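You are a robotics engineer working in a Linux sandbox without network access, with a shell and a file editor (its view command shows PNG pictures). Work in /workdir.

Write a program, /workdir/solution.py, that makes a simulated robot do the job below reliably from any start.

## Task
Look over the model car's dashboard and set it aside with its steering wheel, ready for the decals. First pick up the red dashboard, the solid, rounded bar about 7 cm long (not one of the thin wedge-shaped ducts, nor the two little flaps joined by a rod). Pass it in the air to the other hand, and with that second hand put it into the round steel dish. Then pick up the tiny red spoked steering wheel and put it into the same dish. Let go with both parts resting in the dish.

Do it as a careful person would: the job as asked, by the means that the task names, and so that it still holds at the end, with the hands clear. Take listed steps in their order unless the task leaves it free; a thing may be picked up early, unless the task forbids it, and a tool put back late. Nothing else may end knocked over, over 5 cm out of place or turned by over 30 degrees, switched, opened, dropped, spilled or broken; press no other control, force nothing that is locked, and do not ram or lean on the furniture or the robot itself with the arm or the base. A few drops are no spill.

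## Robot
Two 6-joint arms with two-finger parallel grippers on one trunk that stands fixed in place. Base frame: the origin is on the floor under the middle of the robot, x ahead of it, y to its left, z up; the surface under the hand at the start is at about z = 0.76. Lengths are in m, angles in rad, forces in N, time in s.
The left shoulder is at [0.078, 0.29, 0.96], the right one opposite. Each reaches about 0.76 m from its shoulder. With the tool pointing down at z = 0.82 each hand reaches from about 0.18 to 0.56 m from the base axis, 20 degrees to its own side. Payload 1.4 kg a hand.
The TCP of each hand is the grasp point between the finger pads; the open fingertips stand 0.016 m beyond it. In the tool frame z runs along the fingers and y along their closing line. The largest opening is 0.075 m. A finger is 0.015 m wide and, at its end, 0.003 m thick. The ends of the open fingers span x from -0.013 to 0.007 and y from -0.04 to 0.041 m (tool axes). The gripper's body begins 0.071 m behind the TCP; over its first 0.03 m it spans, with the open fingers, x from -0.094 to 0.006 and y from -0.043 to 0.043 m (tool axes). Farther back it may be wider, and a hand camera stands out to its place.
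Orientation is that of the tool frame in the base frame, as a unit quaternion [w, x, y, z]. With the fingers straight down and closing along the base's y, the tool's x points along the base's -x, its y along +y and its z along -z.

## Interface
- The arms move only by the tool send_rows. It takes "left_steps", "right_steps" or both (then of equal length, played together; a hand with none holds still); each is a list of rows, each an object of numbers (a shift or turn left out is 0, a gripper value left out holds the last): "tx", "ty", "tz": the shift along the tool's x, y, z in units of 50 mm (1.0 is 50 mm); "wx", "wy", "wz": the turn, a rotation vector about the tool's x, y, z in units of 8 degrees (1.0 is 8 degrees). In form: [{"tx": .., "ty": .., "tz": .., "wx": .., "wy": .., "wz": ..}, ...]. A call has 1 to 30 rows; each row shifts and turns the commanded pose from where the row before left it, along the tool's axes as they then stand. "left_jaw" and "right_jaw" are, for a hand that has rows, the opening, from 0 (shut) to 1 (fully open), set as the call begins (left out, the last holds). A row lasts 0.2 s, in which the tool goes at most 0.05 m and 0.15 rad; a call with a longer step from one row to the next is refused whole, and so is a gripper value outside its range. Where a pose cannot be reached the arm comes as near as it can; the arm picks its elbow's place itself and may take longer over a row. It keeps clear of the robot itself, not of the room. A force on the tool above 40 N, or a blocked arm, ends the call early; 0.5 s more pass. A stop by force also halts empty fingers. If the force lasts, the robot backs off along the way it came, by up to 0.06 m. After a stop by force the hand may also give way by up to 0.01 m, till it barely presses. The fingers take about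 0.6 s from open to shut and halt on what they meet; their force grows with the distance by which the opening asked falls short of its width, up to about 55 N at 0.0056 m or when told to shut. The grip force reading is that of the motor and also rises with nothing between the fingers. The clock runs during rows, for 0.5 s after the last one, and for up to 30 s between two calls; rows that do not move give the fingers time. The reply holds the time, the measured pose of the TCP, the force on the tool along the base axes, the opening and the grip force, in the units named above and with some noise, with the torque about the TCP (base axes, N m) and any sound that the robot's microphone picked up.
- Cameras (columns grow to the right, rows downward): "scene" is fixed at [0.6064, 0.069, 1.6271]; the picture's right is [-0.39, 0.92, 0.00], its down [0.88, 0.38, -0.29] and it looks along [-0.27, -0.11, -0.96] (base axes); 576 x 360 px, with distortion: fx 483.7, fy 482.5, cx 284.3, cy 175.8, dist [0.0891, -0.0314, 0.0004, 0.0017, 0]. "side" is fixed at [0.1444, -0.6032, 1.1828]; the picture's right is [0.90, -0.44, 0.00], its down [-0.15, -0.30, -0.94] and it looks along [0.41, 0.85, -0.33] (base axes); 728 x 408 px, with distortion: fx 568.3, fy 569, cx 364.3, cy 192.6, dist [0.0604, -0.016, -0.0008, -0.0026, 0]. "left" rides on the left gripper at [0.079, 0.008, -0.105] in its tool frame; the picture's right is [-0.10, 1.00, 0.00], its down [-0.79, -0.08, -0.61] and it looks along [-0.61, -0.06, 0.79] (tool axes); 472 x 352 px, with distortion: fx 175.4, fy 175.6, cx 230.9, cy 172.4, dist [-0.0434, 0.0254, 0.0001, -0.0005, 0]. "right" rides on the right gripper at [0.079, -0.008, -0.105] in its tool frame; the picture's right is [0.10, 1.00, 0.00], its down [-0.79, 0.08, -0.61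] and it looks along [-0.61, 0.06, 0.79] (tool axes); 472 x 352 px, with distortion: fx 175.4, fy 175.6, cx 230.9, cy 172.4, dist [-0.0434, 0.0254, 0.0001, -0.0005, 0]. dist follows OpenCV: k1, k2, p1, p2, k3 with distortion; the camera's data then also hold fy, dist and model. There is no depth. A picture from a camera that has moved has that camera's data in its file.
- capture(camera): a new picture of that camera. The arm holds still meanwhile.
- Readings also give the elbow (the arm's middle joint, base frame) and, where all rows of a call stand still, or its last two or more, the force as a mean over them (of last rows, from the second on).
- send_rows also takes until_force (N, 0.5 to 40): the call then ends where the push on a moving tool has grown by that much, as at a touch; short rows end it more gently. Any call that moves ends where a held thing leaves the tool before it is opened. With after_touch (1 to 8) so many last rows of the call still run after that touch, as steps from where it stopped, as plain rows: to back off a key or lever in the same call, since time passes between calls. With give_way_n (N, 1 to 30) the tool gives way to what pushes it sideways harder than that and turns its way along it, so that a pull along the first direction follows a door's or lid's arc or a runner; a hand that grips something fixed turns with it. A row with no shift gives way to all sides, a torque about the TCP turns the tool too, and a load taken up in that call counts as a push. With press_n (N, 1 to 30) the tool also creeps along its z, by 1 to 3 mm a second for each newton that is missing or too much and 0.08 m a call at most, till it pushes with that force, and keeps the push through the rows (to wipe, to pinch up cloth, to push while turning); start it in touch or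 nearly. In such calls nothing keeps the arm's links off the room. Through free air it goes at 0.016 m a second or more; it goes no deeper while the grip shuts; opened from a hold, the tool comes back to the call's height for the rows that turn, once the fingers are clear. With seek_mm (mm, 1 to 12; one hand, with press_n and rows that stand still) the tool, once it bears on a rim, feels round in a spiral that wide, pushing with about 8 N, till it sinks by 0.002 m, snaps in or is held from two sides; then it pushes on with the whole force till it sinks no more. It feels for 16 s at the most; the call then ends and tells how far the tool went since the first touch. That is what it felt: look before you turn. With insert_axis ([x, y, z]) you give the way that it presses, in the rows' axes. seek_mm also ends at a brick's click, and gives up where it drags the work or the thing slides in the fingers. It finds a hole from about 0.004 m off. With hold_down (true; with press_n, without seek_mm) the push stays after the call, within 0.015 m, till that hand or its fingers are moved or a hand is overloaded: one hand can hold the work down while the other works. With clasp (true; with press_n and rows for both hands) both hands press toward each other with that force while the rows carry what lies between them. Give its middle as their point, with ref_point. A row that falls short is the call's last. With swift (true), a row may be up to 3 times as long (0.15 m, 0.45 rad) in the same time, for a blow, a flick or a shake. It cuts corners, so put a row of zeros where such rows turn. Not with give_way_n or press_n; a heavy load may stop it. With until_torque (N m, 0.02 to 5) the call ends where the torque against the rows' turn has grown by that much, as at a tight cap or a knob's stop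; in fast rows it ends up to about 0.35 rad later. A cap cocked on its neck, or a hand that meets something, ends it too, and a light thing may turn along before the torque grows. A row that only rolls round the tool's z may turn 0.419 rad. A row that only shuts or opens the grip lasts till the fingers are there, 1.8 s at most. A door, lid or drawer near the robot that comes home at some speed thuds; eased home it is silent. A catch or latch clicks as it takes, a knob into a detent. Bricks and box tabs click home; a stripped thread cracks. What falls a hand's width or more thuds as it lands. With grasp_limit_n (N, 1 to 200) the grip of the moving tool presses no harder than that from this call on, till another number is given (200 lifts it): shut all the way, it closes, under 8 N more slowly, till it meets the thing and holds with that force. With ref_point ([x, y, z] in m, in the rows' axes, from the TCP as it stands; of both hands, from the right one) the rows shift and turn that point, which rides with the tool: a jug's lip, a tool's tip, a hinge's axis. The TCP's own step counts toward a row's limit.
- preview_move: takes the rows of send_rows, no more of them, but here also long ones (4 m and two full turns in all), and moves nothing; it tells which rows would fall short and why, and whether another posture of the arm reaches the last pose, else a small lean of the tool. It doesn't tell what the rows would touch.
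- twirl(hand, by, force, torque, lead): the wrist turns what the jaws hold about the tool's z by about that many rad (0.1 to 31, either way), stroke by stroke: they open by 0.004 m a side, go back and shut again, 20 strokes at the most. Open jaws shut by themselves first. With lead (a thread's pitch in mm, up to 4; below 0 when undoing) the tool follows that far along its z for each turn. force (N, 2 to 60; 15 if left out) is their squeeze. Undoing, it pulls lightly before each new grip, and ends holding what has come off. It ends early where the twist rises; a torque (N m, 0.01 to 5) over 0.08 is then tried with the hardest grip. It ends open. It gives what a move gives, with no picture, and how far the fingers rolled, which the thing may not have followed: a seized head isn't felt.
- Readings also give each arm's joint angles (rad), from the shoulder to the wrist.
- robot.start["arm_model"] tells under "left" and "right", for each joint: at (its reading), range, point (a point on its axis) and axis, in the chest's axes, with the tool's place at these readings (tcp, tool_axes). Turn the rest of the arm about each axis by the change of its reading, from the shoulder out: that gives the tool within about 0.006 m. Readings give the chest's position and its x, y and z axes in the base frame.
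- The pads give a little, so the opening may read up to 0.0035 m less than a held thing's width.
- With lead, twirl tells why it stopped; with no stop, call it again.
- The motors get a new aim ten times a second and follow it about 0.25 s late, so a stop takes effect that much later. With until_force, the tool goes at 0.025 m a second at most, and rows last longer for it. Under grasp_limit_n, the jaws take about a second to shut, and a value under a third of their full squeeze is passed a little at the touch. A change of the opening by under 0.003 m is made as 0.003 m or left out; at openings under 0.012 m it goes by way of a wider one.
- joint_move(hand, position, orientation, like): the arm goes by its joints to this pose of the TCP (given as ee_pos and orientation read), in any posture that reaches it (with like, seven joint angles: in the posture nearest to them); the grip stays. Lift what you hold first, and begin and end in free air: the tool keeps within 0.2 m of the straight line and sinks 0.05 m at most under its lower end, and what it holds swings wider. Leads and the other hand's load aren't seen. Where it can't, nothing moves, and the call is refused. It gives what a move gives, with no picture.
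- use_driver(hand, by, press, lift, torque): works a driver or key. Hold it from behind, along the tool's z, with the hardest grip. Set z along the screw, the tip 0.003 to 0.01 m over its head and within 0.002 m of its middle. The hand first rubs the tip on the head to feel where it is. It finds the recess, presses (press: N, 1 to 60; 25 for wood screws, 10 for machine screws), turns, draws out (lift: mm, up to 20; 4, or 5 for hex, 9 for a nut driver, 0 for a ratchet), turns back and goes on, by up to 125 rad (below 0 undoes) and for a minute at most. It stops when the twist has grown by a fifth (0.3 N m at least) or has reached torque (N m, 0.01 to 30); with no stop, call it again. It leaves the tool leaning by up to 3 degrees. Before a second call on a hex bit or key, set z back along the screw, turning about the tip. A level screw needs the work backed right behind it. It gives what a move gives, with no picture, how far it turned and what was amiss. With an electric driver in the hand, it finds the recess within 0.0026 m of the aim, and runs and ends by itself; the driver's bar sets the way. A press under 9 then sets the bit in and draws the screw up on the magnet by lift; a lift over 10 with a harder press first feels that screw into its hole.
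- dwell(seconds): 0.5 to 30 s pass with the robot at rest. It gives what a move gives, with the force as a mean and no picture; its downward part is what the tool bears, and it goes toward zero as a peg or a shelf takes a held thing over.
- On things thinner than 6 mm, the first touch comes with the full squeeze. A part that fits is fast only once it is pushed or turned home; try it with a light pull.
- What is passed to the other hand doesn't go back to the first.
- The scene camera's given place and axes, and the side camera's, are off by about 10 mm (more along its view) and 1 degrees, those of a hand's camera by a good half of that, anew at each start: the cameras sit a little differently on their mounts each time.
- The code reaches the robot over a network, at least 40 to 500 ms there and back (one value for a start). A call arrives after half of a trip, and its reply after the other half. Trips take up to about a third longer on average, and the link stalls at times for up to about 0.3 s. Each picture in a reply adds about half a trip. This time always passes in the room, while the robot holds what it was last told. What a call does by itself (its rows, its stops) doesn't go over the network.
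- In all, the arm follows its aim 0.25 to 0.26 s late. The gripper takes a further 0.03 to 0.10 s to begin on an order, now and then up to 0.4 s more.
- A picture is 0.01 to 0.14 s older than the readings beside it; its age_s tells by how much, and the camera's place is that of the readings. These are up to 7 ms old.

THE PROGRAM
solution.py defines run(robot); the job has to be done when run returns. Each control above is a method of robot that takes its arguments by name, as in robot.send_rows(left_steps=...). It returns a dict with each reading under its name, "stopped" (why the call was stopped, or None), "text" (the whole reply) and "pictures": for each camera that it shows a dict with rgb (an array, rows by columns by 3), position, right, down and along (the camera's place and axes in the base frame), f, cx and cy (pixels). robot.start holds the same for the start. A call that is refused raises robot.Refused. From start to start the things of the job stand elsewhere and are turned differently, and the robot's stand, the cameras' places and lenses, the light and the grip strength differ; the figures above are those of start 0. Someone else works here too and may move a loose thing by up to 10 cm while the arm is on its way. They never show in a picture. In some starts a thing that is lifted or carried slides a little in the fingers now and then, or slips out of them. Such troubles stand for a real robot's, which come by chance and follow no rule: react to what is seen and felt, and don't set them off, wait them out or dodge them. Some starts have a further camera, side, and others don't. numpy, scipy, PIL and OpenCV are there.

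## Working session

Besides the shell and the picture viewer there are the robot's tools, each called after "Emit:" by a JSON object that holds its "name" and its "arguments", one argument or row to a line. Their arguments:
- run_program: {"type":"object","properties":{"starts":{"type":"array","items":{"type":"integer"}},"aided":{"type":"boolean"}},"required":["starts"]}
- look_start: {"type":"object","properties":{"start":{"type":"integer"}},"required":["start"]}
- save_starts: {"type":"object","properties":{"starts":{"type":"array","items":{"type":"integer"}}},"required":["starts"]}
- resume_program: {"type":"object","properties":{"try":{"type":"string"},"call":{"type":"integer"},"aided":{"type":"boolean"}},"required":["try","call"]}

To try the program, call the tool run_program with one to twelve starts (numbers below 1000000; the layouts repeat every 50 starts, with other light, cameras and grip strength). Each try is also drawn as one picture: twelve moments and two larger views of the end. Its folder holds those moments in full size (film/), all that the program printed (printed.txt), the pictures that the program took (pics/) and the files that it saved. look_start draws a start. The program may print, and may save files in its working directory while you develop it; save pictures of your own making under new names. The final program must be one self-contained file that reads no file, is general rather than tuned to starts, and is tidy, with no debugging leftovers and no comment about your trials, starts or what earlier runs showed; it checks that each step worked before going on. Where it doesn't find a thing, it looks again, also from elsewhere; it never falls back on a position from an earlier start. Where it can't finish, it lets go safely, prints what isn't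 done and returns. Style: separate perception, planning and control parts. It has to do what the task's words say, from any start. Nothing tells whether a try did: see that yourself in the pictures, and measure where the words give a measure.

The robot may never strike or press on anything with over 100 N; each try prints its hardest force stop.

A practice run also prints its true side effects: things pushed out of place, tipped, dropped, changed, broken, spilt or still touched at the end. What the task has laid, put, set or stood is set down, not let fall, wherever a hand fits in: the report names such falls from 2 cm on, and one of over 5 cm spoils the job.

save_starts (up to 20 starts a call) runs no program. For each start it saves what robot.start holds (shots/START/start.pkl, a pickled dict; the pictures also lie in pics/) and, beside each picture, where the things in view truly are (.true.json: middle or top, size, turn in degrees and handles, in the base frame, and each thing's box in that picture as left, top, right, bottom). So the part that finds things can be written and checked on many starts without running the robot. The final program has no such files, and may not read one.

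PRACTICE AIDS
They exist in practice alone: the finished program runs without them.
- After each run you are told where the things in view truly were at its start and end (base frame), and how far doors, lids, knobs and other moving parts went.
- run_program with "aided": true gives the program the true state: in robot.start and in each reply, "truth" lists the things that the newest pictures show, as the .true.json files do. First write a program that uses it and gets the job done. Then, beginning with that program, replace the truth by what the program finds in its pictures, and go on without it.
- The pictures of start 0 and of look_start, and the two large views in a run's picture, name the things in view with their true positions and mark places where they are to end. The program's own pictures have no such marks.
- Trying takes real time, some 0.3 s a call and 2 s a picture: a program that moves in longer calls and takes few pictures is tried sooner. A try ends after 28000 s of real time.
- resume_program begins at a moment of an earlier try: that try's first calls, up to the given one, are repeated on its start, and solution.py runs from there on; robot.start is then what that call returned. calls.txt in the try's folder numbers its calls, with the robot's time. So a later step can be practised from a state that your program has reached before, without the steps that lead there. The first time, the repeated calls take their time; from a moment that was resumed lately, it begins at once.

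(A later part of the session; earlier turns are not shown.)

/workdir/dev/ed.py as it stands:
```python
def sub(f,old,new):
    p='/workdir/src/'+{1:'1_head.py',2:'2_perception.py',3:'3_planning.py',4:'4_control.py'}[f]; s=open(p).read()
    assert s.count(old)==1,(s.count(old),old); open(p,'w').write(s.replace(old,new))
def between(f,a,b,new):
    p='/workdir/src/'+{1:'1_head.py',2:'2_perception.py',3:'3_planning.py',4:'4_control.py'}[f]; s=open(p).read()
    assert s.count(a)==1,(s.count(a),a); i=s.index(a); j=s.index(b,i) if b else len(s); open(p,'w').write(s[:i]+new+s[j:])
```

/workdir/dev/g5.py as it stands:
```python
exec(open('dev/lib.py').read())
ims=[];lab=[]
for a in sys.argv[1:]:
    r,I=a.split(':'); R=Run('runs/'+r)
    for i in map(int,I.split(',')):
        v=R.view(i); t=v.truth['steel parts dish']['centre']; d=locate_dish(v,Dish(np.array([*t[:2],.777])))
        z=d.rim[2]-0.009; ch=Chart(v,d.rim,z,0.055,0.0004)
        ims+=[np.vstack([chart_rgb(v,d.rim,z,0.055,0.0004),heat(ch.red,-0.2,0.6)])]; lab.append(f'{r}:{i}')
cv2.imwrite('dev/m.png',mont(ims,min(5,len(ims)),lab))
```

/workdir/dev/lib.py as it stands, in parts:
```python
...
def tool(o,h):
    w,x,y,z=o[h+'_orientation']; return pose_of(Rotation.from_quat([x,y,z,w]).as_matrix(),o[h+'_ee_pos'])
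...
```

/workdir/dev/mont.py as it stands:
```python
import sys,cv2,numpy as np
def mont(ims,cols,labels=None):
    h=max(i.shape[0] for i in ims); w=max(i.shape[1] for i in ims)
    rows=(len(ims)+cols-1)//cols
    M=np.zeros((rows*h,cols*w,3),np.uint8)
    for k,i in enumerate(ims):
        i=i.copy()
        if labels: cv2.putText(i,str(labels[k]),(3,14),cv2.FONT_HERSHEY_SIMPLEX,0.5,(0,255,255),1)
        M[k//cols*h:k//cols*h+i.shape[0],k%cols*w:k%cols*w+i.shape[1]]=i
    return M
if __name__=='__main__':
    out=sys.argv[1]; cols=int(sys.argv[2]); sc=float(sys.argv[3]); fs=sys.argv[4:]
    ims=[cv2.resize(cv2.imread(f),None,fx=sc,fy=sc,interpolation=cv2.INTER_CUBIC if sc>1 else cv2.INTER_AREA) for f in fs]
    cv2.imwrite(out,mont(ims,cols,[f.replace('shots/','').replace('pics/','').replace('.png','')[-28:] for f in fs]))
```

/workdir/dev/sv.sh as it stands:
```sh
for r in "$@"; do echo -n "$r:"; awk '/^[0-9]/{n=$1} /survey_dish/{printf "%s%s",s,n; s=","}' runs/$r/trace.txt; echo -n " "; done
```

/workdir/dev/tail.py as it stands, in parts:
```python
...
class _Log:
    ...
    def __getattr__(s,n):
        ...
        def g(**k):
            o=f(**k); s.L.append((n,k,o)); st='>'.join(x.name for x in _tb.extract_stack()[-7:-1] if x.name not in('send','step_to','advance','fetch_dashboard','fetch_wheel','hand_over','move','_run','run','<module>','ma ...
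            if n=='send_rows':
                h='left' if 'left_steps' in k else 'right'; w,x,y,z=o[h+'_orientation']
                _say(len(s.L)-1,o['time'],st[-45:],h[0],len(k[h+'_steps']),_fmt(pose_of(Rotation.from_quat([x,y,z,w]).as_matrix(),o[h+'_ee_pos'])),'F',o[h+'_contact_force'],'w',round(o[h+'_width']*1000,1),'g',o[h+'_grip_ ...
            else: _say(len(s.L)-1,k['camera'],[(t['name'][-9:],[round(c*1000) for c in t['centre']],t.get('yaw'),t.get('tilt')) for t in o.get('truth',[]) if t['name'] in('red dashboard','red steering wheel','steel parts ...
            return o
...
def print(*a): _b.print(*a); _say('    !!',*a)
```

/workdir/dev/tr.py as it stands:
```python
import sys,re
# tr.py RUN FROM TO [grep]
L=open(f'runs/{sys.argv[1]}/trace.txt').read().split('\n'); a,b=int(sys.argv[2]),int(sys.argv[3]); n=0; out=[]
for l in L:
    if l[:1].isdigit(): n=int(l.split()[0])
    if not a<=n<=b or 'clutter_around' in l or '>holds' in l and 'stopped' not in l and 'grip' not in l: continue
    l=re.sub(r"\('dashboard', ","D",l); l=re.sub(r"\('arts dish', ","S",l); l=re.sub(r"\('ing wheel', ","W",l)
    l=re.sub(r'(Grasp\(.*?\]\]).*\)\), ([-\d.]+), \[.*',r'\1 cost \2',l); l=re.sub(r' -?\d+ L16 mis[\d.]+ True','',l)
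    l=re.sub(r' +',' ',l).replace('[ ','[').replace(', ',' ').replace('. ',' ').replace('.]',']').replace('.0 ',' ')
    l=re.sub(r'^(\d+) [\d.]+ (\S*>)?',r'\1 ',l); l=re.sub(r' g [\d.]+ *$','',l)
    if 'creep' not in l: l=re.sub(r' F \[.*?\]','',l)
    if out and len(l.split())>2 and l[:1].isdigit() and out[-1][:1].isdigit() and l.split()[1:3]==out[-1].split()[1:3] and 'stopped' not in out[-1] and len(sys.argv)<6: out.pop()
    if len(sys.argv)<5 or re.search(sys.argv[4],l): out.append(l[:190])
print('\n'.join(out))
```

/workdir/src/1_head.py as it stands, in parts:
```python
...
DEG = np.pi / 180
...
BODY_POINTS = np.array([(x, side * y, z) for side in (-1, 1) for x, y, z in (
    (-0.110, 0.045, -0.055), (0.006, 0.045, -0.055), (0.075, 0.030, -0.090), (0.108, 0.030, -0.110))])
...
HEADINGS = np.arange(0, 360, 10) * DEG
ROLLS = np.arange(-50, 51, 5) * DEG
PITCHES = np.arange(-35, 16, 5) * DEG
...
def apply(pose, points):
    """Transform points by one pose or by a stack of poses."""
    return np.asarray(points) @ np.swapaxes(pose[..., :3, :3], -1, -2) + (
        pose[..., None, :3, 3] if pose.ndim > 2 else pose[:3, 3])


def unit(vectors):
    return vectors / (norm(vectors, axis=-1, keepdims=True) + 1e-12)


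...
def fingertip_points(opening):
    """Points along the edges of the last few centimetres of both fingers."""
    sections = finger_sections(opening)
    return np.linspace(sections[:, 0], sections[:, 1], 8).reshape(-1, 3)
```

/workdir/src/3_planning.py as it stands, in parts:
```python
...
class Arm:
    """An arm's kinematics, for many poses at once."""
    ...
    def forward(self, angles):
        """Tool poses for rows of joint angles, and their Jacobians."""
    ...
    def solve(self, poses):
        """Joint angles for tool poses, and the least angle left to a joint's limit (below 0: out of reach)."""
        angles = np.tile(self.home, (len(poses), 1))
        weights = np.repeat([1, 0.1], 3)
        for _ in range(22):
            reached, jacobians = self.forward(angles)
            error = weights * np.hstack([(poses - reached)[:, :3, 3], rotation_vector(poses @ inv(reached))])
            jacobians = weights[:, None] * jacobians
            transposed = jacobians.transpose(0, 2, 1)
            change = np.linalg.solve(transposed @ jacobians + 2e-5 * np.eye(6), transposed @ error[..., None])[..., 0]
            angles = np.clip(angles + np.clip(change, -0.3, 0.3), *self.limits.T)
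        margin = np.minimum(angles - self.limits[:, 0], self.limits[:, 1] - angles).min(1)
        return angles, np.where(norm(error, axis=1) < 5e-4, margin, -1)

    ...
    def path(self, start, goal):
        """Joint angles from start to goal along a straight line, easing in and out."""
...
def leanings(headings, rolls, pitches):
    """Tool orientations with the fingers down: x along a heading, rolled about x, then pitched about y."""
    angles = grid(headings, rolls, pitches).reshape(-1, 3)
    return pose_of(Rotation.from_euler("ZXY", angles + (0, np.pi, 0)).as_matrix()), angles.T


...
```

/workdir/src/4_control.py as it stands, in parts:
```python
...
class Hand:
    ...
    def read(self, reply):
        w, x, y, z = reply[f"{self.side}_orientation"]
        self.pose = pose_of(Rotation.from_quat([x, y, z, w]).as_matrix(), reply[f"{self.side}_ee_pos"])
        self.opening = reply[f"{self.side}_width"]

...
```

Emit:
{"name": "run_program", "arguments": {
  "starts": [10,11,12,13,14,15],
  "aided": true
}}

```text
start 10: the program ran to its end; ended at 379 s after 169 calls; force stops 0; side effects: none; picture: runs/010_start10/film.png
truly, at the start (base frame, m): red dashboard middle [0.452, 0.204, 0.765], turned 79.0 degrees; steel parts dish middle [0.567, -0.036, 0.768], turned -83.0 degrees; red steering wheel middle [0.483, -0.036, 0.762], turned 99.0 degrees; steel tweezers middle [0.556, -0.25, 0.764], turned -90.0 degrees; tweezers leaf middle [0.551, -0.25, 0.763], turned to -0.0 degrees (shut 0.0, open 4.0); grey sanding stick middle [0.565, 0.45, 0.762], turned -86.0 degrees; turntable button middle [0.311, 0.84, 0.776], slid to -0.0 (shut 0.0, open 0.002); red cabin tub middle [0.606, 0.102, 0.771], turned -70.0 degrees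; turntable platter middle [0.42, 0.84, 0.789], turned to 0.0 degrees (shut 0.0, open 360.0); display turntable middle [0.409, 0.84, 0.773], turned -90.0 degrees
truly, at the end (base frame, m): red dashboard middle [0.563, -0.042, 0.771], turned -81.0 degrees; steel parts dish middle [0.563, -0.042, 0.768], turned -82.0 degrees; red steering wheel middle [0.546, -0.045, 0.766], turned -37.0 degrees; tweezers leaf middle [0.551, -0.25, 0.763], turned to -0.0 degrees (shut 0.0, open 4.0); steel tweezers middle [0.556, -0.25, 0.764], turned -90.0 degrees; open kit box middle [0.485, -0.715, 0.784], turned 180.0 degrees; red body shell middle [0.445, -0.761, 0.782], turned -92.0 degrees
truly, parts that move: tweezers leaf turns from 0 (shut) to 4 (open) degrees: -0 at the start, -0 to -0 on the way, -0 at the end; turntable button slides from 0 (shut) to 2 (open) mm: -0 at the start, -0 to -0 on the way, -0 at the end; turntable platter turns from 0 (shut) to 360 (open) degrees: 0 at the start, 0 to 0 on the way, 0 at the end
Both parts lie in the dish.

start 11: the program ran to its end; ended at 372 s after 205 calls; force stops 0; side effects: none; picture: runs/010_start11/film.png
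truly, at the start (base frame, m): red dashboard middle [0.361, 0.225, 0.765], turned 114.0 degrees; steel parts dish middle [0.529, 0.019, 0.768], turned 41.0 degrees; red steering wheel middle [0.412, -0.045, 0.762], turned -22.0 degrees; red cabin tub middle [0.556, 0.152, 0.771], turned -70.0 degrees; steel tweezers middle [0.506, -0.2, 0.764], turned -90.0 degrees; tweezers leaf middle [0.501, -0.2, 0.763], turned to -0.0 degrees (shut 0.0, open 4.0); grey sanding stick middle [0.515, 0.5, 0.762], turned -86.0 degrees; red car seat middle [0.675, 0.301, 0.771], turned -150.0 degrees; left-hand red intake duct middle [0.697, 0.265, 0.765], turned -52.0 degrees; small clear bag middle [0.68, 0.088, 0.763]; red headlamp cover pair middle [0.708, 0.075, 0.761], turned -99.0 degrees; right-hand red intake duct middle [0.741, 0.301, 0.766], turned -64.0 degrees; grey brake disc middle [0.718, 0.074, 0.762], turned -110.0 degrees; red roof panel middle [0.756, 0.285, 0.761], turned -90.0 degrees; toothpick middle [0.748, 0.136, 0.761], turned -100.0 degrees; toothpick middle [0.763, 0.245, 0.761], turned -23.0 degrees
truly, at the end (base frame, m): red dashboard middle [0.528, 0.02, 0.771], turned 115.0 degrees; steel parts dish middle [0.528, 0.021, 0.768], turned 44.0 degrees; red steering wheel middle [0.545, 0.028, 0.766], turned 168.0 degrees; grey sanding stick middle [0.515, 0.5, 0.762], turned -86.0 degrees; open kit box middle [0.435, -0.665, 0.784], turned 180.0 degrees; red body shell middle [0.395, -0.711, 0.782], turned -92.0 degrees; rear silver model wheel middle [0.463, -0.687, 0.767], turned -90.0 degrees; rear model tyre middle [0.463, -0.687, 0.767], turned -90.0 degrees; tweezers leaf middle [0.501, -0.2, 0.763], turned to -0.0 degrees (shut 0.0,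 open 4.0); steel tweezers middle [0.506, -0.2, 0.764], turned -90.0 degrees; front silver model wheel middle [0.505, -0.67, 0.765], turned -90.0 degrees; rear silver model wheel middle [0.501, -0.71, 0.767], turned -90.0 degrees; rear model tyre middle [0.501, -0.71, 0.767], turned -90.0 degrees; kit box lid middle [0.645, -0.382, 0.78], turned 0.0 degrees; red cabin tub middle [0.556, 0.152, 0.771], turned -70.0 degrees; front silver model wheel middle [0.485, -0.745, 0.765], turned -90.0 degrees
truly, parts that move: tweezers leaf turns from 0 (shut) to 4 (open) degrees: -0 at the start, -0 to -0 on the way, -0 at the end
Setback: the part is not where it was seen.
Both parts lie in the dish.

start 12: the program ran to its end; ended at 378 s after 196 calls; force stops 0; side effects: none; picture: runs/010_start12/film.png
truly, at the start (base frame, m): red dashboard middle [0.54, 0.059, 0.765], turned -112.0 degrees; steel parts dish middle [0.615, -0.089, 0.768], turned 47.0 degrees; red steering wheel middle [0.521, -0.234, 0.762], turned -31.0 degrees; steel tweezers middle [0.606, -0.3, 0.764], turned -90.0 degrees; tweezers leaf middle [0.601, -0.3, 0.763], turned to -0.0 degrees (shut 0.0, open 4.0); grey sanding stick middle [0.615, 0.4, 0.762], turned -86.0 degrees; turntable button middle [0.361, 0.79, 0.776], slid to -0.0 (shut 0.0, open 0.002)
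truly, at the end (base frame, m): red dashboard middle [0.618, -0.082, 0.77], turned -47.0 degrees; steel parts dish middle [0.611, -0.089, 0.768], turned 46.0 degrees; red steering wheel middle [0.6, -0.105, 0.766], turned 122.0 degrees; grey sanding stick middle [0.615, 0.4, 0.762], turned -86.0 degrees; tweezers leaf middle [0.601, -0.3, 0.763], turned to -0.0 degrees (shut 0.0, open 4.0); steel tweezers middle [0.606, -0.3, 0.764], turned -90.0 degrees
truly, parts that move: tweezers leaf turns from 0 (shut) to 4 (open) degrees: -0 at the start, -0 to -0 on the way, -0 at the end; turntable button slides from 0 (shut) to 2 (open) mm: -0 at the start, -0 to -0 on the way, -0 at the end
Setback: the part is not where it was seen.
Both parts lie in the dish.

start 13: the program ran to its end; ended at 416 s after 182 calls; force stops 0; side effects: none; picture: runs/010_start13/film.png
truly, at the start (base frame, m): red dashboard middle [0.498, 0.152, 0.765], turned 2.0 degrees; steel parts dish middle [0.639, -0.066, 0.768], turned 67.0 degrees; red steering wheel middle [0.473, -0.094, 0.762], turned 165.0 degrees; tweezers leaf middle [0.601, -0.25, 0.763], turned to -0.0 degrees (shut 0.0, open 4.0); steel tweezers middle [0.606, -0.25, 0.764], turned -90.0 degrees; grey sanding stick middle [0.615, 0.45, 0.762], turned -86.0 degrees; turntable button middle [0.361, 0.84, 0.776], slid to -0.0 (shut 0.0, open 0.002)
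truly, at the end (base frame, m): red dashboard middle [0.628, -0.076, 0.774], turned -58.0 degrees; steel parts dish middle [0.633, -0.073, 0.768], turned 66.0 degrees; red steering wheel middle [0.616, -0.085, 0.766], turned -75.0 degrees; tweezers leaf middle [0.601, -0.25, 0.763], turned to -0.0 degrees (shut 0.0, open 4.0); steel tweezers middle [0.606, -0.25, 0.764], turned -90.0 degrees; red body shell middle [0.495, -0.761, 0.782], turned -92.0 degrees; open kit box middle [0.535, -0.715, 0.784], turned 180.0 degrees
truly, parts that move: tweezers leaf turns from 0 (shut) to 4 (open) degrees: -0 at the start, -0 to -0 on the way, -0 at the end; turntable button slides from 0 (shut) to 2 (open) mm: -0 at the start, -0 to -0 on the way, -0 at the end
Both parts lie in the dish.

start 14: the program ran to its end; ended at 293 s after 163 calls; force stops 0; side effects: none; picture: runs/010_start14/film.png
truly, at the start (base frame, m): red dashboard middle [0.423, 0.021, 0.765], turned 47.0 degrees; steel parts dish middle [0.541, -0.1, 0.768], turned 148.0 degrees; red steering wheel middle [0.407, -0.187, 0.762], turned -23.0 degrees; tweezers leaf middle [0.501, -0.3, 0.763], turned to -0.0 degrees (shut 0.0, open 4.0); steel tweezers middle [0.506, -0.3, 0.764], turned -90.0 degrees; grey sanding stick middle [0.515, 0.4, 0.762], turned -86.0 degrees; red cabin tub middle [0.556, 0.052, 0.771], turned -70.0 degrees; turntable button middle [0.261, 0.79, 0.776], slid to -0.0 (shut 0.0, open 0.002); turntable platter middle [0.37, 0.79, 0.789], turned to 0.0 degrees (shut 0.0, open 360.0); display turntable middle [0.359, 0.79, 0.773], turned -90.0 degrees; black chassis pan middle [0.717, -0.155, 0.77], turned -90.0 degrees; kit box lid middle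 [0.645, -0.482, 0.78], turned 0.0 degrees
truly, at the end (base frame, m): red dashboard middle [0.544, -0.098, 0.77], turned -47.0 degrees; steel parts dish middle [0.537, -0.103, 0.768], turned 146.0 degrees; red steering wheel middle [0.524, -0.115, 0.766], turned 42.0 degrees; grey sanding stick middle [0.515, 0.4, 0.762], turned -86.0 degrees; tweezers leaf middle [0.501, -0.3, 0.763], turned to -0.0 degrees (shut 0.0, open 4.0); steel tweezers middle [0.506, -0.3, 0.764], turned -90.0 degrees; turntable platter middle [0.37, 0.79, 0.789], turned to 0.0 degrees (shut 0.0, open 360.0); kit box lid middle [0.645, -0.482, 0.78], turned 0.0 degrees; display turntable middle [0.359, 0.79, 0.773], turned -90.0 degrees; open kit box middle [0.435, -0.765, 0.784], turned 180.0 degrees; clear window piece middle [0.488, -0.739, 0.767], turned -170.0 degrees; red body shell middle [0.395, -0.811, 0.782], turned -92.0 degrees
truly, parts that move: tweezers leaf turns from 0 (shut) to 4 (open) degrees: -0 at the start, -0 to -0 on the way, -0 at the end; turntable button slides from 0 (shut) to 2 (open) mm: -0 at the start, -0 to -0 on the way, -0 at the end; turntable platter turns from 0 (shut) to 360 (open) degrees: 0 at the start, 0 to 0 on the way, 0 at the end
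Both parts lie in the dish.

start 15: the program ran to its end; ended at 478 s after 200 calls; force stops 0; side effects: none; picture: runs/010_start15/film.png
truly, at the start (base frame, m): red dashboard middle [0.545, 0.074, 0.765], turned 27.0 degrees; steel parts dish middle [0.625, -0.077, 0.768], turned 147.0 degrees; red steering wheel middle [0.572, -0.179, 0.762], turned 43.0 degrees; steel tweezers middle [0.606, -0.3, 0.764], turned -90.0 degrees; tweezers leaf middle [0.601, -0.3, 0.763], turned to -0.0 degrees (shut 0.0, open 4.0); grey sanding stick middle [0.615, 0.4, 0.762], turned -86.0 degrees; turntable button middle [0.361, 0.79, 0.776], slid to -0.0 (shut 0.0, open 0.002); red cabin tub middle [0.656, 0.052, 0.771], turned -70.0 degrees
truly, at the end (base frame, m): red dashboard middle [0.624, -0.079, 0.771], turned -68.0 degrees; steel parts dish middle [0.623, -0.08, 0.768], turned 148.0 degrees; red steering wheel middle [0.604, -0.081, 0.766], turned 48.0 degrees; grey sanding stick middle [0.615, 0.4, 0.762], turned -86.0 degrees; tweezers leaf middle [0.601, -0.3, 0.763], turned to -0.0 degrees (shut 0.0, open 4.0); steel tweezers middle [0.606, -0.3, 0.764], turned -90.0 degrees
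truly, parts that move: tweezers leaf turns from 0 (shut) to 4 (open) degrees: -0 at the start, -0 to -0 on the way, -0 at the end; turntable button slides from 0 (shut) to 2 (open) mm: -0 at the start, -0 to -0 on the way, -0 at the end
Setback: the dashboard was not found.
Both parts lie in the dish.
```

```bash
cd /workdir && for r in 11 12 15; do echo == $r; n=$(awk '/^[0-9]/{n=$1} /Setback/{print n; exit}' runs/010_start$r/trace.txt); python dev/tr.py 010_start$r $((n-9)) $((n+7)) | grep -v set_opening | cut -c1-130; done
cat > dev/health.py <<'EOF'
import sys,re,pickle,numpy as np
for r in sys.argv[1:]:
    L=pickle.load(open(r+'/log.pkl','rb')); T=open(r+'/trace.txt').read()
    q=[float(x) for x in re.findall(r'fit_fingers .*, ([\d.]+)\)',T)]
    mb=''.join('-' if 'None' in x else '+' for x in re.findall(r'measure_held_bar (.*)',T))
    def truth(i,step,name):
        while 0<i<len(L):
            for t in L[i][2].get('truth') or [] if L[i][0]=='capture' else []:
                if t['name']==name: return np.array(t['centre'])*1000
            i+=step
        return np.full(3,np.nan)
    rel=[]
    for m in re.finditer(r'^(\d+) \S+ \S*lay_in_dish>let_go',T,re.M):
        i=int(m[1]); name='red dashboard' if not rel else 'red steering wheel'
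        a=truth(i,-1,name); rel.append(f"{a[2]-truth(i,1,name)[2]:.0f}@{np.linalg.norm((a-truth(i,-1,'steel parts dish'))[:2]):.0f}")
    w=[x for x in re.findall(r'grip>set_opening (\w) .* w ([\d.]+)',T)]
    F=max(np.linalg.norm(o[h+'_contact_force']) for n,k,o in L if 'left_width' in o for h in('left','right'))
    M=max(np.linalg.norm(o[h+'_wrist_torque']) for n,k,o in L if 'left_width' in o for h in('left','right'))
    print(r[5:],'cal',np.round(q[:2],2),'ho',np.round(q[2:],2),mb,'drop',*rel,'grips',*[a+b for a,b in w],f'F{F:.0f} M{M:.1f}',[o['heard'] for n,k,o in L if 'heard' in o] or '')
EOF
python dev/health.py runs/009* runs/010*
```

```text
== 11
9 scene [D[361 225 765] 114 0) S[529 19 768] 41 0) W[412 -45 762] -22 0)]
 find_dashboards (Part([349 213.7] 116 L65 mis0.7 True))
 plan_dashboard_grasp Grasp([[347.5 213 776 ] ypr[116 0 180]] cost 1.0000
 plan_release ([[502.7 23.6 780.7] ypr[-48 5 -155]] 4.8409)
 relay_cost 5.8409
 plan_dashboard_grasp Grasp([[345.4 212.8 779.2] ypr[-66 35 -170]] cost 6.1871
 plan_release ([[516.4 -5.4 779.9] ypr[88 5 155]] 4.7282)
 relay_cost 10.9153
 plan_dashboard_grasp Grasp([[347.5 213 776 ] ypr[116 0 180]] cost 1.0000
10 follow l 24 [[345.8 213.3 834.9] ypr[117 -0 -179]] w 24.7
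12 left [D[361 225 765] 114 0) S[529 19 768] 41 0) W[412 -45 762] -22 0)]
 find_dashboards (Part([358.8 220.2] 118 L66 mis0.2 True))
 plan_dashboard_grasp Grasp([[357.4 219.5 776 ] ypr[118 0 180]] cost 0.6695
13 follow l 10 [[356 218.6 795.9] ypr[117 -0 -180]] w 74.9
15 left [D[332 298 765] 116 0) S[529 19 768] 41 0) W[412 -45 762] -22 0)]
 find_dashboards ()
16 follow l 9 [[356 220.1 834.3] ypr[118 -0 -180]] w 35.9
18 left [D[332 298 765] 116 0) S[529 19 768] 41 0) W[412 -45 762] -22 0)]
 find_dashboards (Part([328.7 289.9] 121 L61 mis2.9 False))
 !! Setback: the part is not where it was seen.
19 follow l 24 [[249.2 421.2 949.9] ypr[180 -0 180]] w 74.9
20 scene [D[332 298 765] 116 0) S[529 19 768] 41 0) W[412 -45 762] -22 0)]
 find_dashboards (Part([318.4 285.7] 117 L66 mis0.3 True))
 plan_dashboard_grasp Grasp([[317 285 776] ypr[117 0 180]] cost 1.0000
21 follow l 23 [[315.7 284.5 834.9] ypr[117 0 -180]] w 74.9
23 left [D[332 298 765] 116 0) S[529 19 768] 41 0) W[412 -45 762] -22 0)]
 find_dashboards (Part([330.5 295.8] 120 L66 mis0.3 True))
 plan_dashboard_grasp Grasp([[329 294.9 776 ] ypr[120 0 180]] cost 0.4531
24 follow l 7 [[328 294.3 834.3] ypr[120 -0 -180]] w 74.9
== 12
4 right [D[540 59 765] -112 0) S[615 -89 768] 47 0) W[521 -234 762] -31 0)]
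 fit_fingers ([[-4.8 0.8 8.5] ypr[-0 0 0]] 0.9058)
 calibrate_mount ([[72.1 -11.2 -98.5] ypr[84 0 -38]] 0.9058)
5 follow l 14 [[249.4 419 951 ] ypr[-180 -0 180]] w 25.5
6 follow r 30 [[246.6 -418.3 949.1] ypr[180 -1 -180]] w 25.2
7 scene [D[540 59 765] -112 0) S[615 -89 768] 47 0) W[521 -234 762] -31 0)]
 find_dishes (Dish([0.645 -0.108 0.777]))
8 scene [D[540 59 765] -112 0) S[615 -89 768] 47 0) W[521 -234 762] -31 0)]
 find_dashboards (Part([571.4 44.3] -111 L65 mis1 True))
 plan_dashboard_grasp Grasp([[569.3 44.7 781.1] ypr[-105 -5 -164]] cost 7.1273
 plan_release ([[638.3 -84.6 783.3] ypr[-84 8 -145]] 6.0837)
 relay_cost 13.2110
 plan_dashboard_grasp Grasp([[568.7 40.5 780.4] ypr[-103 34 -165]] cost 8.1569
 plan_release ([[629.3 -116.9 789.4] ypr[48 21 131]] 28.4683)
 relay_cost 36.6252
 plan_dashboard_grasp Grasp([[569.3 44.7 781.1] ypr[-105 -5 -164]] cost 7.1273
10 follow l 21 [[568.9 44.4 840.9] ypr[-105 -5 -164]] w 25.5
12 left [D[540 59 765] -112 0) S[615 -89 768] 47 0) W[521 -234 762] -31 0)]
 find_dashboards (Part([542 55.1] 67 L65 mis6 False))
 !! Setback: the part is not where it was seen.
14 follow l 22 [[249.3 419.4 950.1] ypr[-180 0 180]] w 74.5
15 scene [D[540 59 765] -112 0) S[615 -89 768] 47 0) W[521 -234 762] -31 0)]
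 find_dashboards (Part([571.2 43.9] -111 L66 mis0.9 True))
17 follow l 26 [[398.6 150 888.1] ypr[160 10 180]] w 74.5
18 left [D[540 59 765] -112 0) S[615 -89 768] 47 0) W[521 -234 762] -31 0)]
 find_dashboards (Part([527.2 74.4] -108 L62 mis3.3 True))
 plan_dashboard_grasp Grasp([[526.1 74.8 778.8] ypr[-108 0 -172]] cost 2.3061
19 follow l 30 [[519.2 77.8 840.7] ypr[-112 1 -172]] w 74.5
== 15
185 follow r 26 [[400.2 -148.8 889.4] ypr[-160 10 180]] w 75
186 right [D[624 -79 771] -68 3) S[623 -80 768] 148 0) W[604 -81 766] 48 0)]
 find_dashboards ()
187 follow r 25 [[461.2 -18.8 887.8] ypr[-145 10 -180]] w 75
188 right [D[624 -79 771] -68 3) S[623 -80 768] 148 0) W[604 -81 766] 48 0)]
 find_dashboards ()
189 follow r 28 [[299.8 -48.4 889.4] ypr[-135 10 180]] w 75
190 right [D[624 -79 771] -68 3) S[623 -80 768] 148 0) W[604 -81 766] 48 0)]
 find_dashboards ()
191 follow r 25 [[421.1 -318.3 889.2] ypr[175 10 180]] w 75
192 right [D[624 -79 771] -68 3) S[623 -80 768] 148 0) W[604 -81 766] 48 0)]
 find_dashboards ()
193 follow r 21 [[251 -418.5 950.2] ypr[-180 0 -180]] w 75
194 side [D[624 -79 771] -68 3) S[623 -80 768] 148 0) W[604 -81 766] 48 0)]
 find_dashboards (Part([608.6 -82.4] -60 L76 mis8 True))
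 !! Setback: the dashboard was not found.
196 follow r 20 [[605 -107.6 853.2] ypr[105 -14 159]] w 75
198 right [D[624 -79 771] -68 3) S[623 -80 768] 148 0) W[604 -81 766] 48 0)]
 locate_dish Dish([0.6224 -0.0754 0.7808])
 survey_dish Contents(arr(3452 2) True True)
200 follow r 20 [[250.8 -418.5 948.5] ypr[180 0 180]] w 75
 !! Both parts lie in the dish.

009_start2 cal [0.9  0.87] ho [0.62 0.81 0.77 0.74] ++ drop 4@2 10@21 grips l12.9 r9.0 r16.2 F8 M0.2 
009_start5 cal [0.89 0.84] ho [0.87 0.83 0.84] ++ drop 2@1 1@19 grips l12.8 r8.8 r16.8 F8 M0.2 
009_start6 cal [0.93 0.9 ] ho [0.83 0.91 0.95] ++ drop 5@4 grips l13.0 r6.1 F8 M0.2 
009_start7 cal [0.9  0.89] ho [0.88 0.85 0.94] ++ drop 4@6 2@21 grips l13.2 r6.0 r16.6 F8 M0.2 
009_start8 cal [0.93 0.91] ho [0.83 0.87 0.97] ++ drop 4@1 5@14 grips l13.0 r8.4 r16.2 F8 M0.2 
009_start9 cal [0.9  0.91] ho [0.85 0.88 0.87] ++ drop 5@3 2@16 grips l12.8 r5.9 r16.2 F8 M0.2 
010_start10 cal [0.92 0.92] ho [0.88 0.9  0.76 0.9  0.84] ++ drop 6@1 6@19 grips l13.0 r8.8 r16.7 F8 M0.2 
010_start11 cal [0.96 0.95] ho [0.88 0.91 0.97 0.97] ++ drop 6@2 2@18 grips l14.6 r6.0 l16.4 F10 M0.2 
010_start12 cal [0.92 0.91] ho [0.97 0.96 0.95] ++ drop 4@4 6@20 grips l13.4 r5.9 r16.2 F9 M0.2 
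010_start13 cal [0.91 0.92] ho [0.87 0.83 0.79 0.78] ++ drop 2@2 10@24 grips l12.8 r9.2 r16.4 F8 M0.3 
010_start14 cal [0.94 0.95] ho [0.9  0.89 0.74] ++ drop 6@1 2@19 grips l12.9 r9.2 r15.8 F7 M0.1 
010_start15 cal [0.95 0.94] ho [0.78 0.81 0.72 0.73] ++ drop 2@2 7@21 grips l12.8 r9.2 r16.1 F28 M1.3 
```

```bash
cd /workdir && python - <<'EOF'
import pickle,numpy as np
np.set_printoptions(suppress=True,precision=1)
L=pickle.load(open('/workdir/runs/010_start15/log.pkl','rb'))
for i,(n,k,r) in enumerate(L):
    if 'left_width' in r:
        for h in('left','right'):
            if np.linalg.norm(r[h+'_wrist_torque'])>0.3 or np.linalg.norm(r[h+'_contact_force'])>11: print(i,h,r[h+'_ee_pos'],np.degrees(r[h+'_joint angles']),r[h+'_contact_force'],r[h+'_wrist_torque'])
EOF
sed -i "s/'send','step_to',/'send','step_to','follow',/" dev/tail.py; sed -i "s/^    if not a<=n/    l=l.replace('>follow','')\n    if not a<=n/" dev/tr.py; python dev/tr.py 010_start15 158 176 | cut -c1-130;  python dev/g5.py $(sh dev/sv.sh 010_start15)
```

```text
121 right [0.5095, -0.2104, 0.7691] [11.9 78.8  0.  27.  81.2 91.9  0.1] [3.1, -6.2, 27.5] [1.16, -0.37, -0.57]
163 creep r 5 [[603.6 -90.3 785.9] ypr[-60 0 -150]] F [-4.9 -0.8 1.3] w 16.1
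165 right [D[625 -80 774] -84 27) S[626 -80 768] 146 0) W[605 -82 773] 49 29)]
 locate_dish Dish([0.6284 -0.0849 0.7768])
166 set_opening r 1 [[604.4 -89.4 787.1] ypr[-60 0 -150]] w 25
167 draw_back r 10 [[590.1 -97.8 820.8] ypr[-60 -0 -150]] w 25.1
168 travel r 21 [[595.6 -78.5 849.9] ypr[-65 -14 -159]] w 25.1
169 set_opening r 1 [[596 -79.4 850.1] ypr[-65 -14 -159]] w 75
170 right [D[624 -79 771] -68 3) S[623 -80 768] 148 0) W[604 -81 766] 48 0)]
 locate_dish Dish([0.6254 -0.0838 0.7799])
 survey_dish Contents(arr(2061 2) False True)
172 travel r 13 [[249.3 -417.9 950.2] ypr[180 0 -180]] w 75
173 scene [D[624 -79 771] -68 3) S[623 -80 768] 148 0) W[604 -81 766] 48 0)]
 find_dashboards ()
174 set_opening l 1 [[249.3 421 953.4] ypr[-180 0 180]] w 75
175 travel l 26 [[397.9 150.4 889.3] ypr[160 9 180]] w 75
176 left [D[624 -79 771] -68 3) S[623 -80 768] 148 0) W[604 -81 766] 48 0)]
 find_dashboards ()
```

View /workdir/dev/m.png

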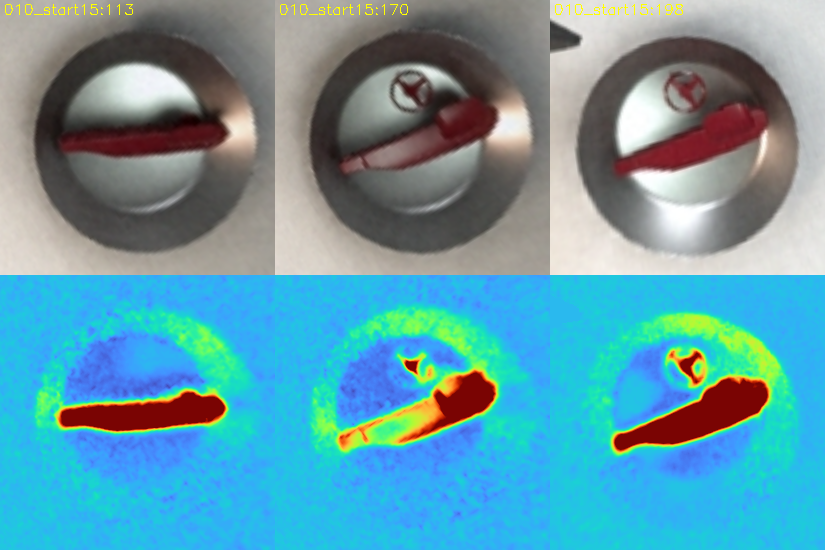

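```bash
cd /workdir && python dev/tr.py 010_start15 115 140 . all | cut -c1-140; python - <<'EOF'
exec(open('/workdir/dev/lib.py').read())
L=pickle.load(open('/workdir/runs/010_start15/log.pkl','rb'))
for i in range(115,128):
    r=L[i][2]
    if 'left_width' in r: print(i,np.degrees(r['right_joint angles']).round(1),r['right_contact_force'],r['right_wrist_torque'])
EOF
```

```text
115 travel r 13 [[250.6 -419.1 950.9] ypr[180 0 -180]] w 75
116 scene [D[626 -79 774] -84 32) S[626 -80 768] 147 0) W[572 -179 762] 43 0)]
 find_wheels (Part([555 -187] 135 L15 mis234.2 True) Part([291 -15] -87 L15 mis234.3 True))
 plan_wheel_grasp Grasp([[555 -187.1 776.4] ypr[90 -5 180]] cost 2.0993
117 travel r 30 [[451.4 -265.8 875.8] ypr[121 -2 178]] w 75
118 travel r 21 [[554.7 -186.2 837.7] ypr[90 -5 -180]] w 75
119 set_opening r 1 [[554.7 -186.1 837.7] ypr[90 -5 -180]] w 75
120 right [D[626 -79 774] -84 32) S[626 -80 768] 147 0) W[572 -179 762] 43 0)]
 find_wheels (Part([573 -175.5] 128 L15 mis339.2 True))
 plan_wheel_grasp Grasp([[572.3 -175.6 777.7] ypr[-61 -10 -177]] cost 4.9685
121 travel r 30 [[509.5 -210.4 769.1] ypr[-168 -7 -178]] w 74.5
122 travel r 30 [[570.4 -174.4 834.3] ypr[-60 -10 -178]] w 75
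123 travel r 6 [[570.9 -175.2 834.3] ypr[-60 -10 -177]] w 75
124 travel r 5 [[572.4 -175.2 838.1] ypr[-60 -10 -177]] w 75
125 set_opening r 1 [[572.4 -175.2 838.1] ypr[-60 -10 -177]] w 75
126 right [D[626 -79 774] -84 32) S[626 -80 768] 147 0) W[572 -179 762] 43 0)]
 find_wheels (Part([574.5 -182.5] -90 L15 mis338.9 True))
 plan_wheel_grasp Grasp([[573.8 -182.6 777.7] ypr[-61 -10 -177]] cost 3.8702
127 travel r 9 [[574.5 -179.3 803.2] ypr[-61 -10 -177]] w 75
128 travel r 6 [[574 -182.3 798.1] ypr[-61 -10 -177]] w 75
129 set_opening r 1 [[571.6 -183.8 791.2] ypr[-60 -10 -178]] w 39
130 right [D[626 -79 774] -84 32) S[626 -80 768] 147 0) W[572 -179 762] 43 0)]
 find_wheels (Part([574 -183.5] 135 L15 mis338.9 True))
131 creep r 5 [[571.6 -183.3 791.1] ypr[-60 -10 -178]] F [-4.3 -1.7 0.8] w 39
132 creep r 5 [[573.6 -182.8 791.1] ypr[-60 -10 -177]] F [-0.9 -1 1.0] w 39
133 creep r 5 [[573.6 -182.4 788 ] ypr[-60 -10 -177]] F [-3.5 -1 2.2] w 39
134 creep r 5 [[574 -182.8 786.4] ypr[-60 -10 -177]] F [1.1 -0.2 1.7] w 39
135 creep r 6 [[573.6 -183 783.4] ypr[-61 -10 -177]] F [0.2 0.7 0.8] w 39
136 creep r 5 [[572.5 -183.5 780.2] ypr[-61 -10 -177]] F [-0.3 0.6 1.0] w 39
137 creep r 5 [[572.4 -183.9 778.5] ypr[-60 -10 -177]] F [-6.5 -1.9 1.8] w 39
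138 creep r 5 [[572.4 -184 778.4] ypr[-60 -10 -177]] F [-4.4 -1.3 2.0] w 39.1
139 creep r 5 [[572.4 -184 778.3] ypr[-60 -10 -177]] F [-2.4 0.7 4.5] w 39
140 creep r 5 [[572.4 -183.8 778.2] ypr[-60 -10 -177]] F [-2.3 -0.5 4.9] w 39.1
115 [-26.9  -1.7   0.  112.8  68.7  90.  -26.8] [0.3, -0.3, -1.4] [-0.04, -0.05, -0.03]
117 [-1.7 34.1  0.  84.5 60.9 86.9 57.4] [-4.6, -0.7, -1.0] [-0.04, -0.06, 0.07]
118 [ 6.4 59.2  0.  49.6 70.9 85.  96.2] [-7.4, -2.3, 0.0] [0.01, -0.01, -0.01]
119 [ 6.4 59.2  0.  49.6 70.9 85.  96.2] [-7.4, -0.9, -0.9] [0.01, 0.0, 0.02]
121 [11.9 78.8  0.  27.  81.2 91.9  0.1] [3.1, -6.2, 27.5] [1.16, -0.37, -0.57]
122 [ 21.4  59.9   0.   50.1  66.2  99.3 -98.7] [5.2, 1.8, -0.1] [0.0, 0.06, -0.04]
123 [ 21.4  59.4   0.   51.3  65.2  99.4 -99. ] [3.5, -0.5, -0.5] [0.08, 0.01, -0.04]
124 [ 21.3  59.2   0.   50.9  65.4  99.6 -98.9] [4.3, 2.0, -1.1] [0.05, 0.05, -0.02]
125 [ 21.3  59.2   0.   50.9  65.4  99.6 -98.9] [4.2, 2.1, -0.4] [0.02, 0.02, -0.02]
127 [ 20.9  60.9   0.   55.7  58.5  99.5 -99.2] [-1.0, 0.3, 1.2] [-0.03, 0.08, -0.03]
```

```bash
cd /workdir && cat > dev/p2.py <<'EOF'
exec(open('/workdir/dev/lib.py').read())
L=pickle.load(open('/workdir/runs/010_start15/log.pkl','rb')); a=Arm(L[0][2],'right')
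def dev(s,g):
    Q=a.path(s,g); P=a.forward(Q)[0]; low=apply(P,fingertip_points(.075))[...,2].min(1); body=apply(P,BODY_POINTS)[...,2].min(1)
    d=unit((g-s)[:3,3]); off=P[:,:3,3]-s[:3,3]
    return min(low[0],low[-1])-low.min(), norm(off-np.outer(off@d,d),axis=1).max(), np.abs(np.diff(Q,axis=0)).max(), .76-body.min()
print(dev(tool(L[119][2],'right'),tool(L[125][2],'right')))
rng=np.random.default_rng(0); O=leanings(HEADINGS,ROLLS,PITCHES)[0]
P=O[rng.integers(len(O),size=3000)]; P[:,:3,3]=rng.uniform((.28,-.4,.82),(.66,.15,.84),(3000,3)); m=a.solve(P)[1]; print((m>2*DEG).sum())
P=P[(m>2*DEG)&(apply(P,BODY_POINTS)[...,2].min(1)>.83)]
D=np.array([dev(P[i],P[i+1]) for i in range(250)]); print(np.percentile(D,[50,90,99,100],axis=0))
EOF
python dev/p2.py; python - <<'EOF'
exec(open('/workdir/dev/ed.py').read())
sub(3,'''            jacobians = weights[:, None] * jacobians
''','''            jacobians = weights[:, None] * jacobians
            pull = np.einsum("nij,ni->nj", jacobians, error)
            jacobians *= np.where(pull > 0, angles < self.limits[:, 1], angles > self.limits[:, 0])[:, None]
''')
sub(3,'''"""Joint angles for tool poses, and the least angle left to a joint's limit (below 0: out of reach)."""''','''"""Joint angles nearest to tool poses, and the least angle left to a limit (below 0: out of reach)."""''')
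EOF
python dev/p2.py
```

```text
(np.float64(0.13852842938001986), np.float64(0.1430286908059193), np.float64(0.09591028454207137), np.float64(0.06813920785525363))
1080
[[ 0.      0.      0.0679 -0.0834]
 [ 0.0004  0.      0.0872 -0.0719]
 [ 0.0043  0.      0.0927 -0.0663]
 [ 0.0425  0.0463  0.0933 -0.005 ]]
(np.float64(0.10269871408308762), np.float64(0.10232104770862328), np.float64(0.30029939980291886), np.float64(0.011665515014025019))
1080
[[ 0.      0.      0.0679 -0.0834]
 [ 0.0004  0.      0.0872 -0.0719]
 [ 0.0043  0.      0.093  -0.0663]
 [ 0.0497  0.0565  0.1543  0.0067]]
```

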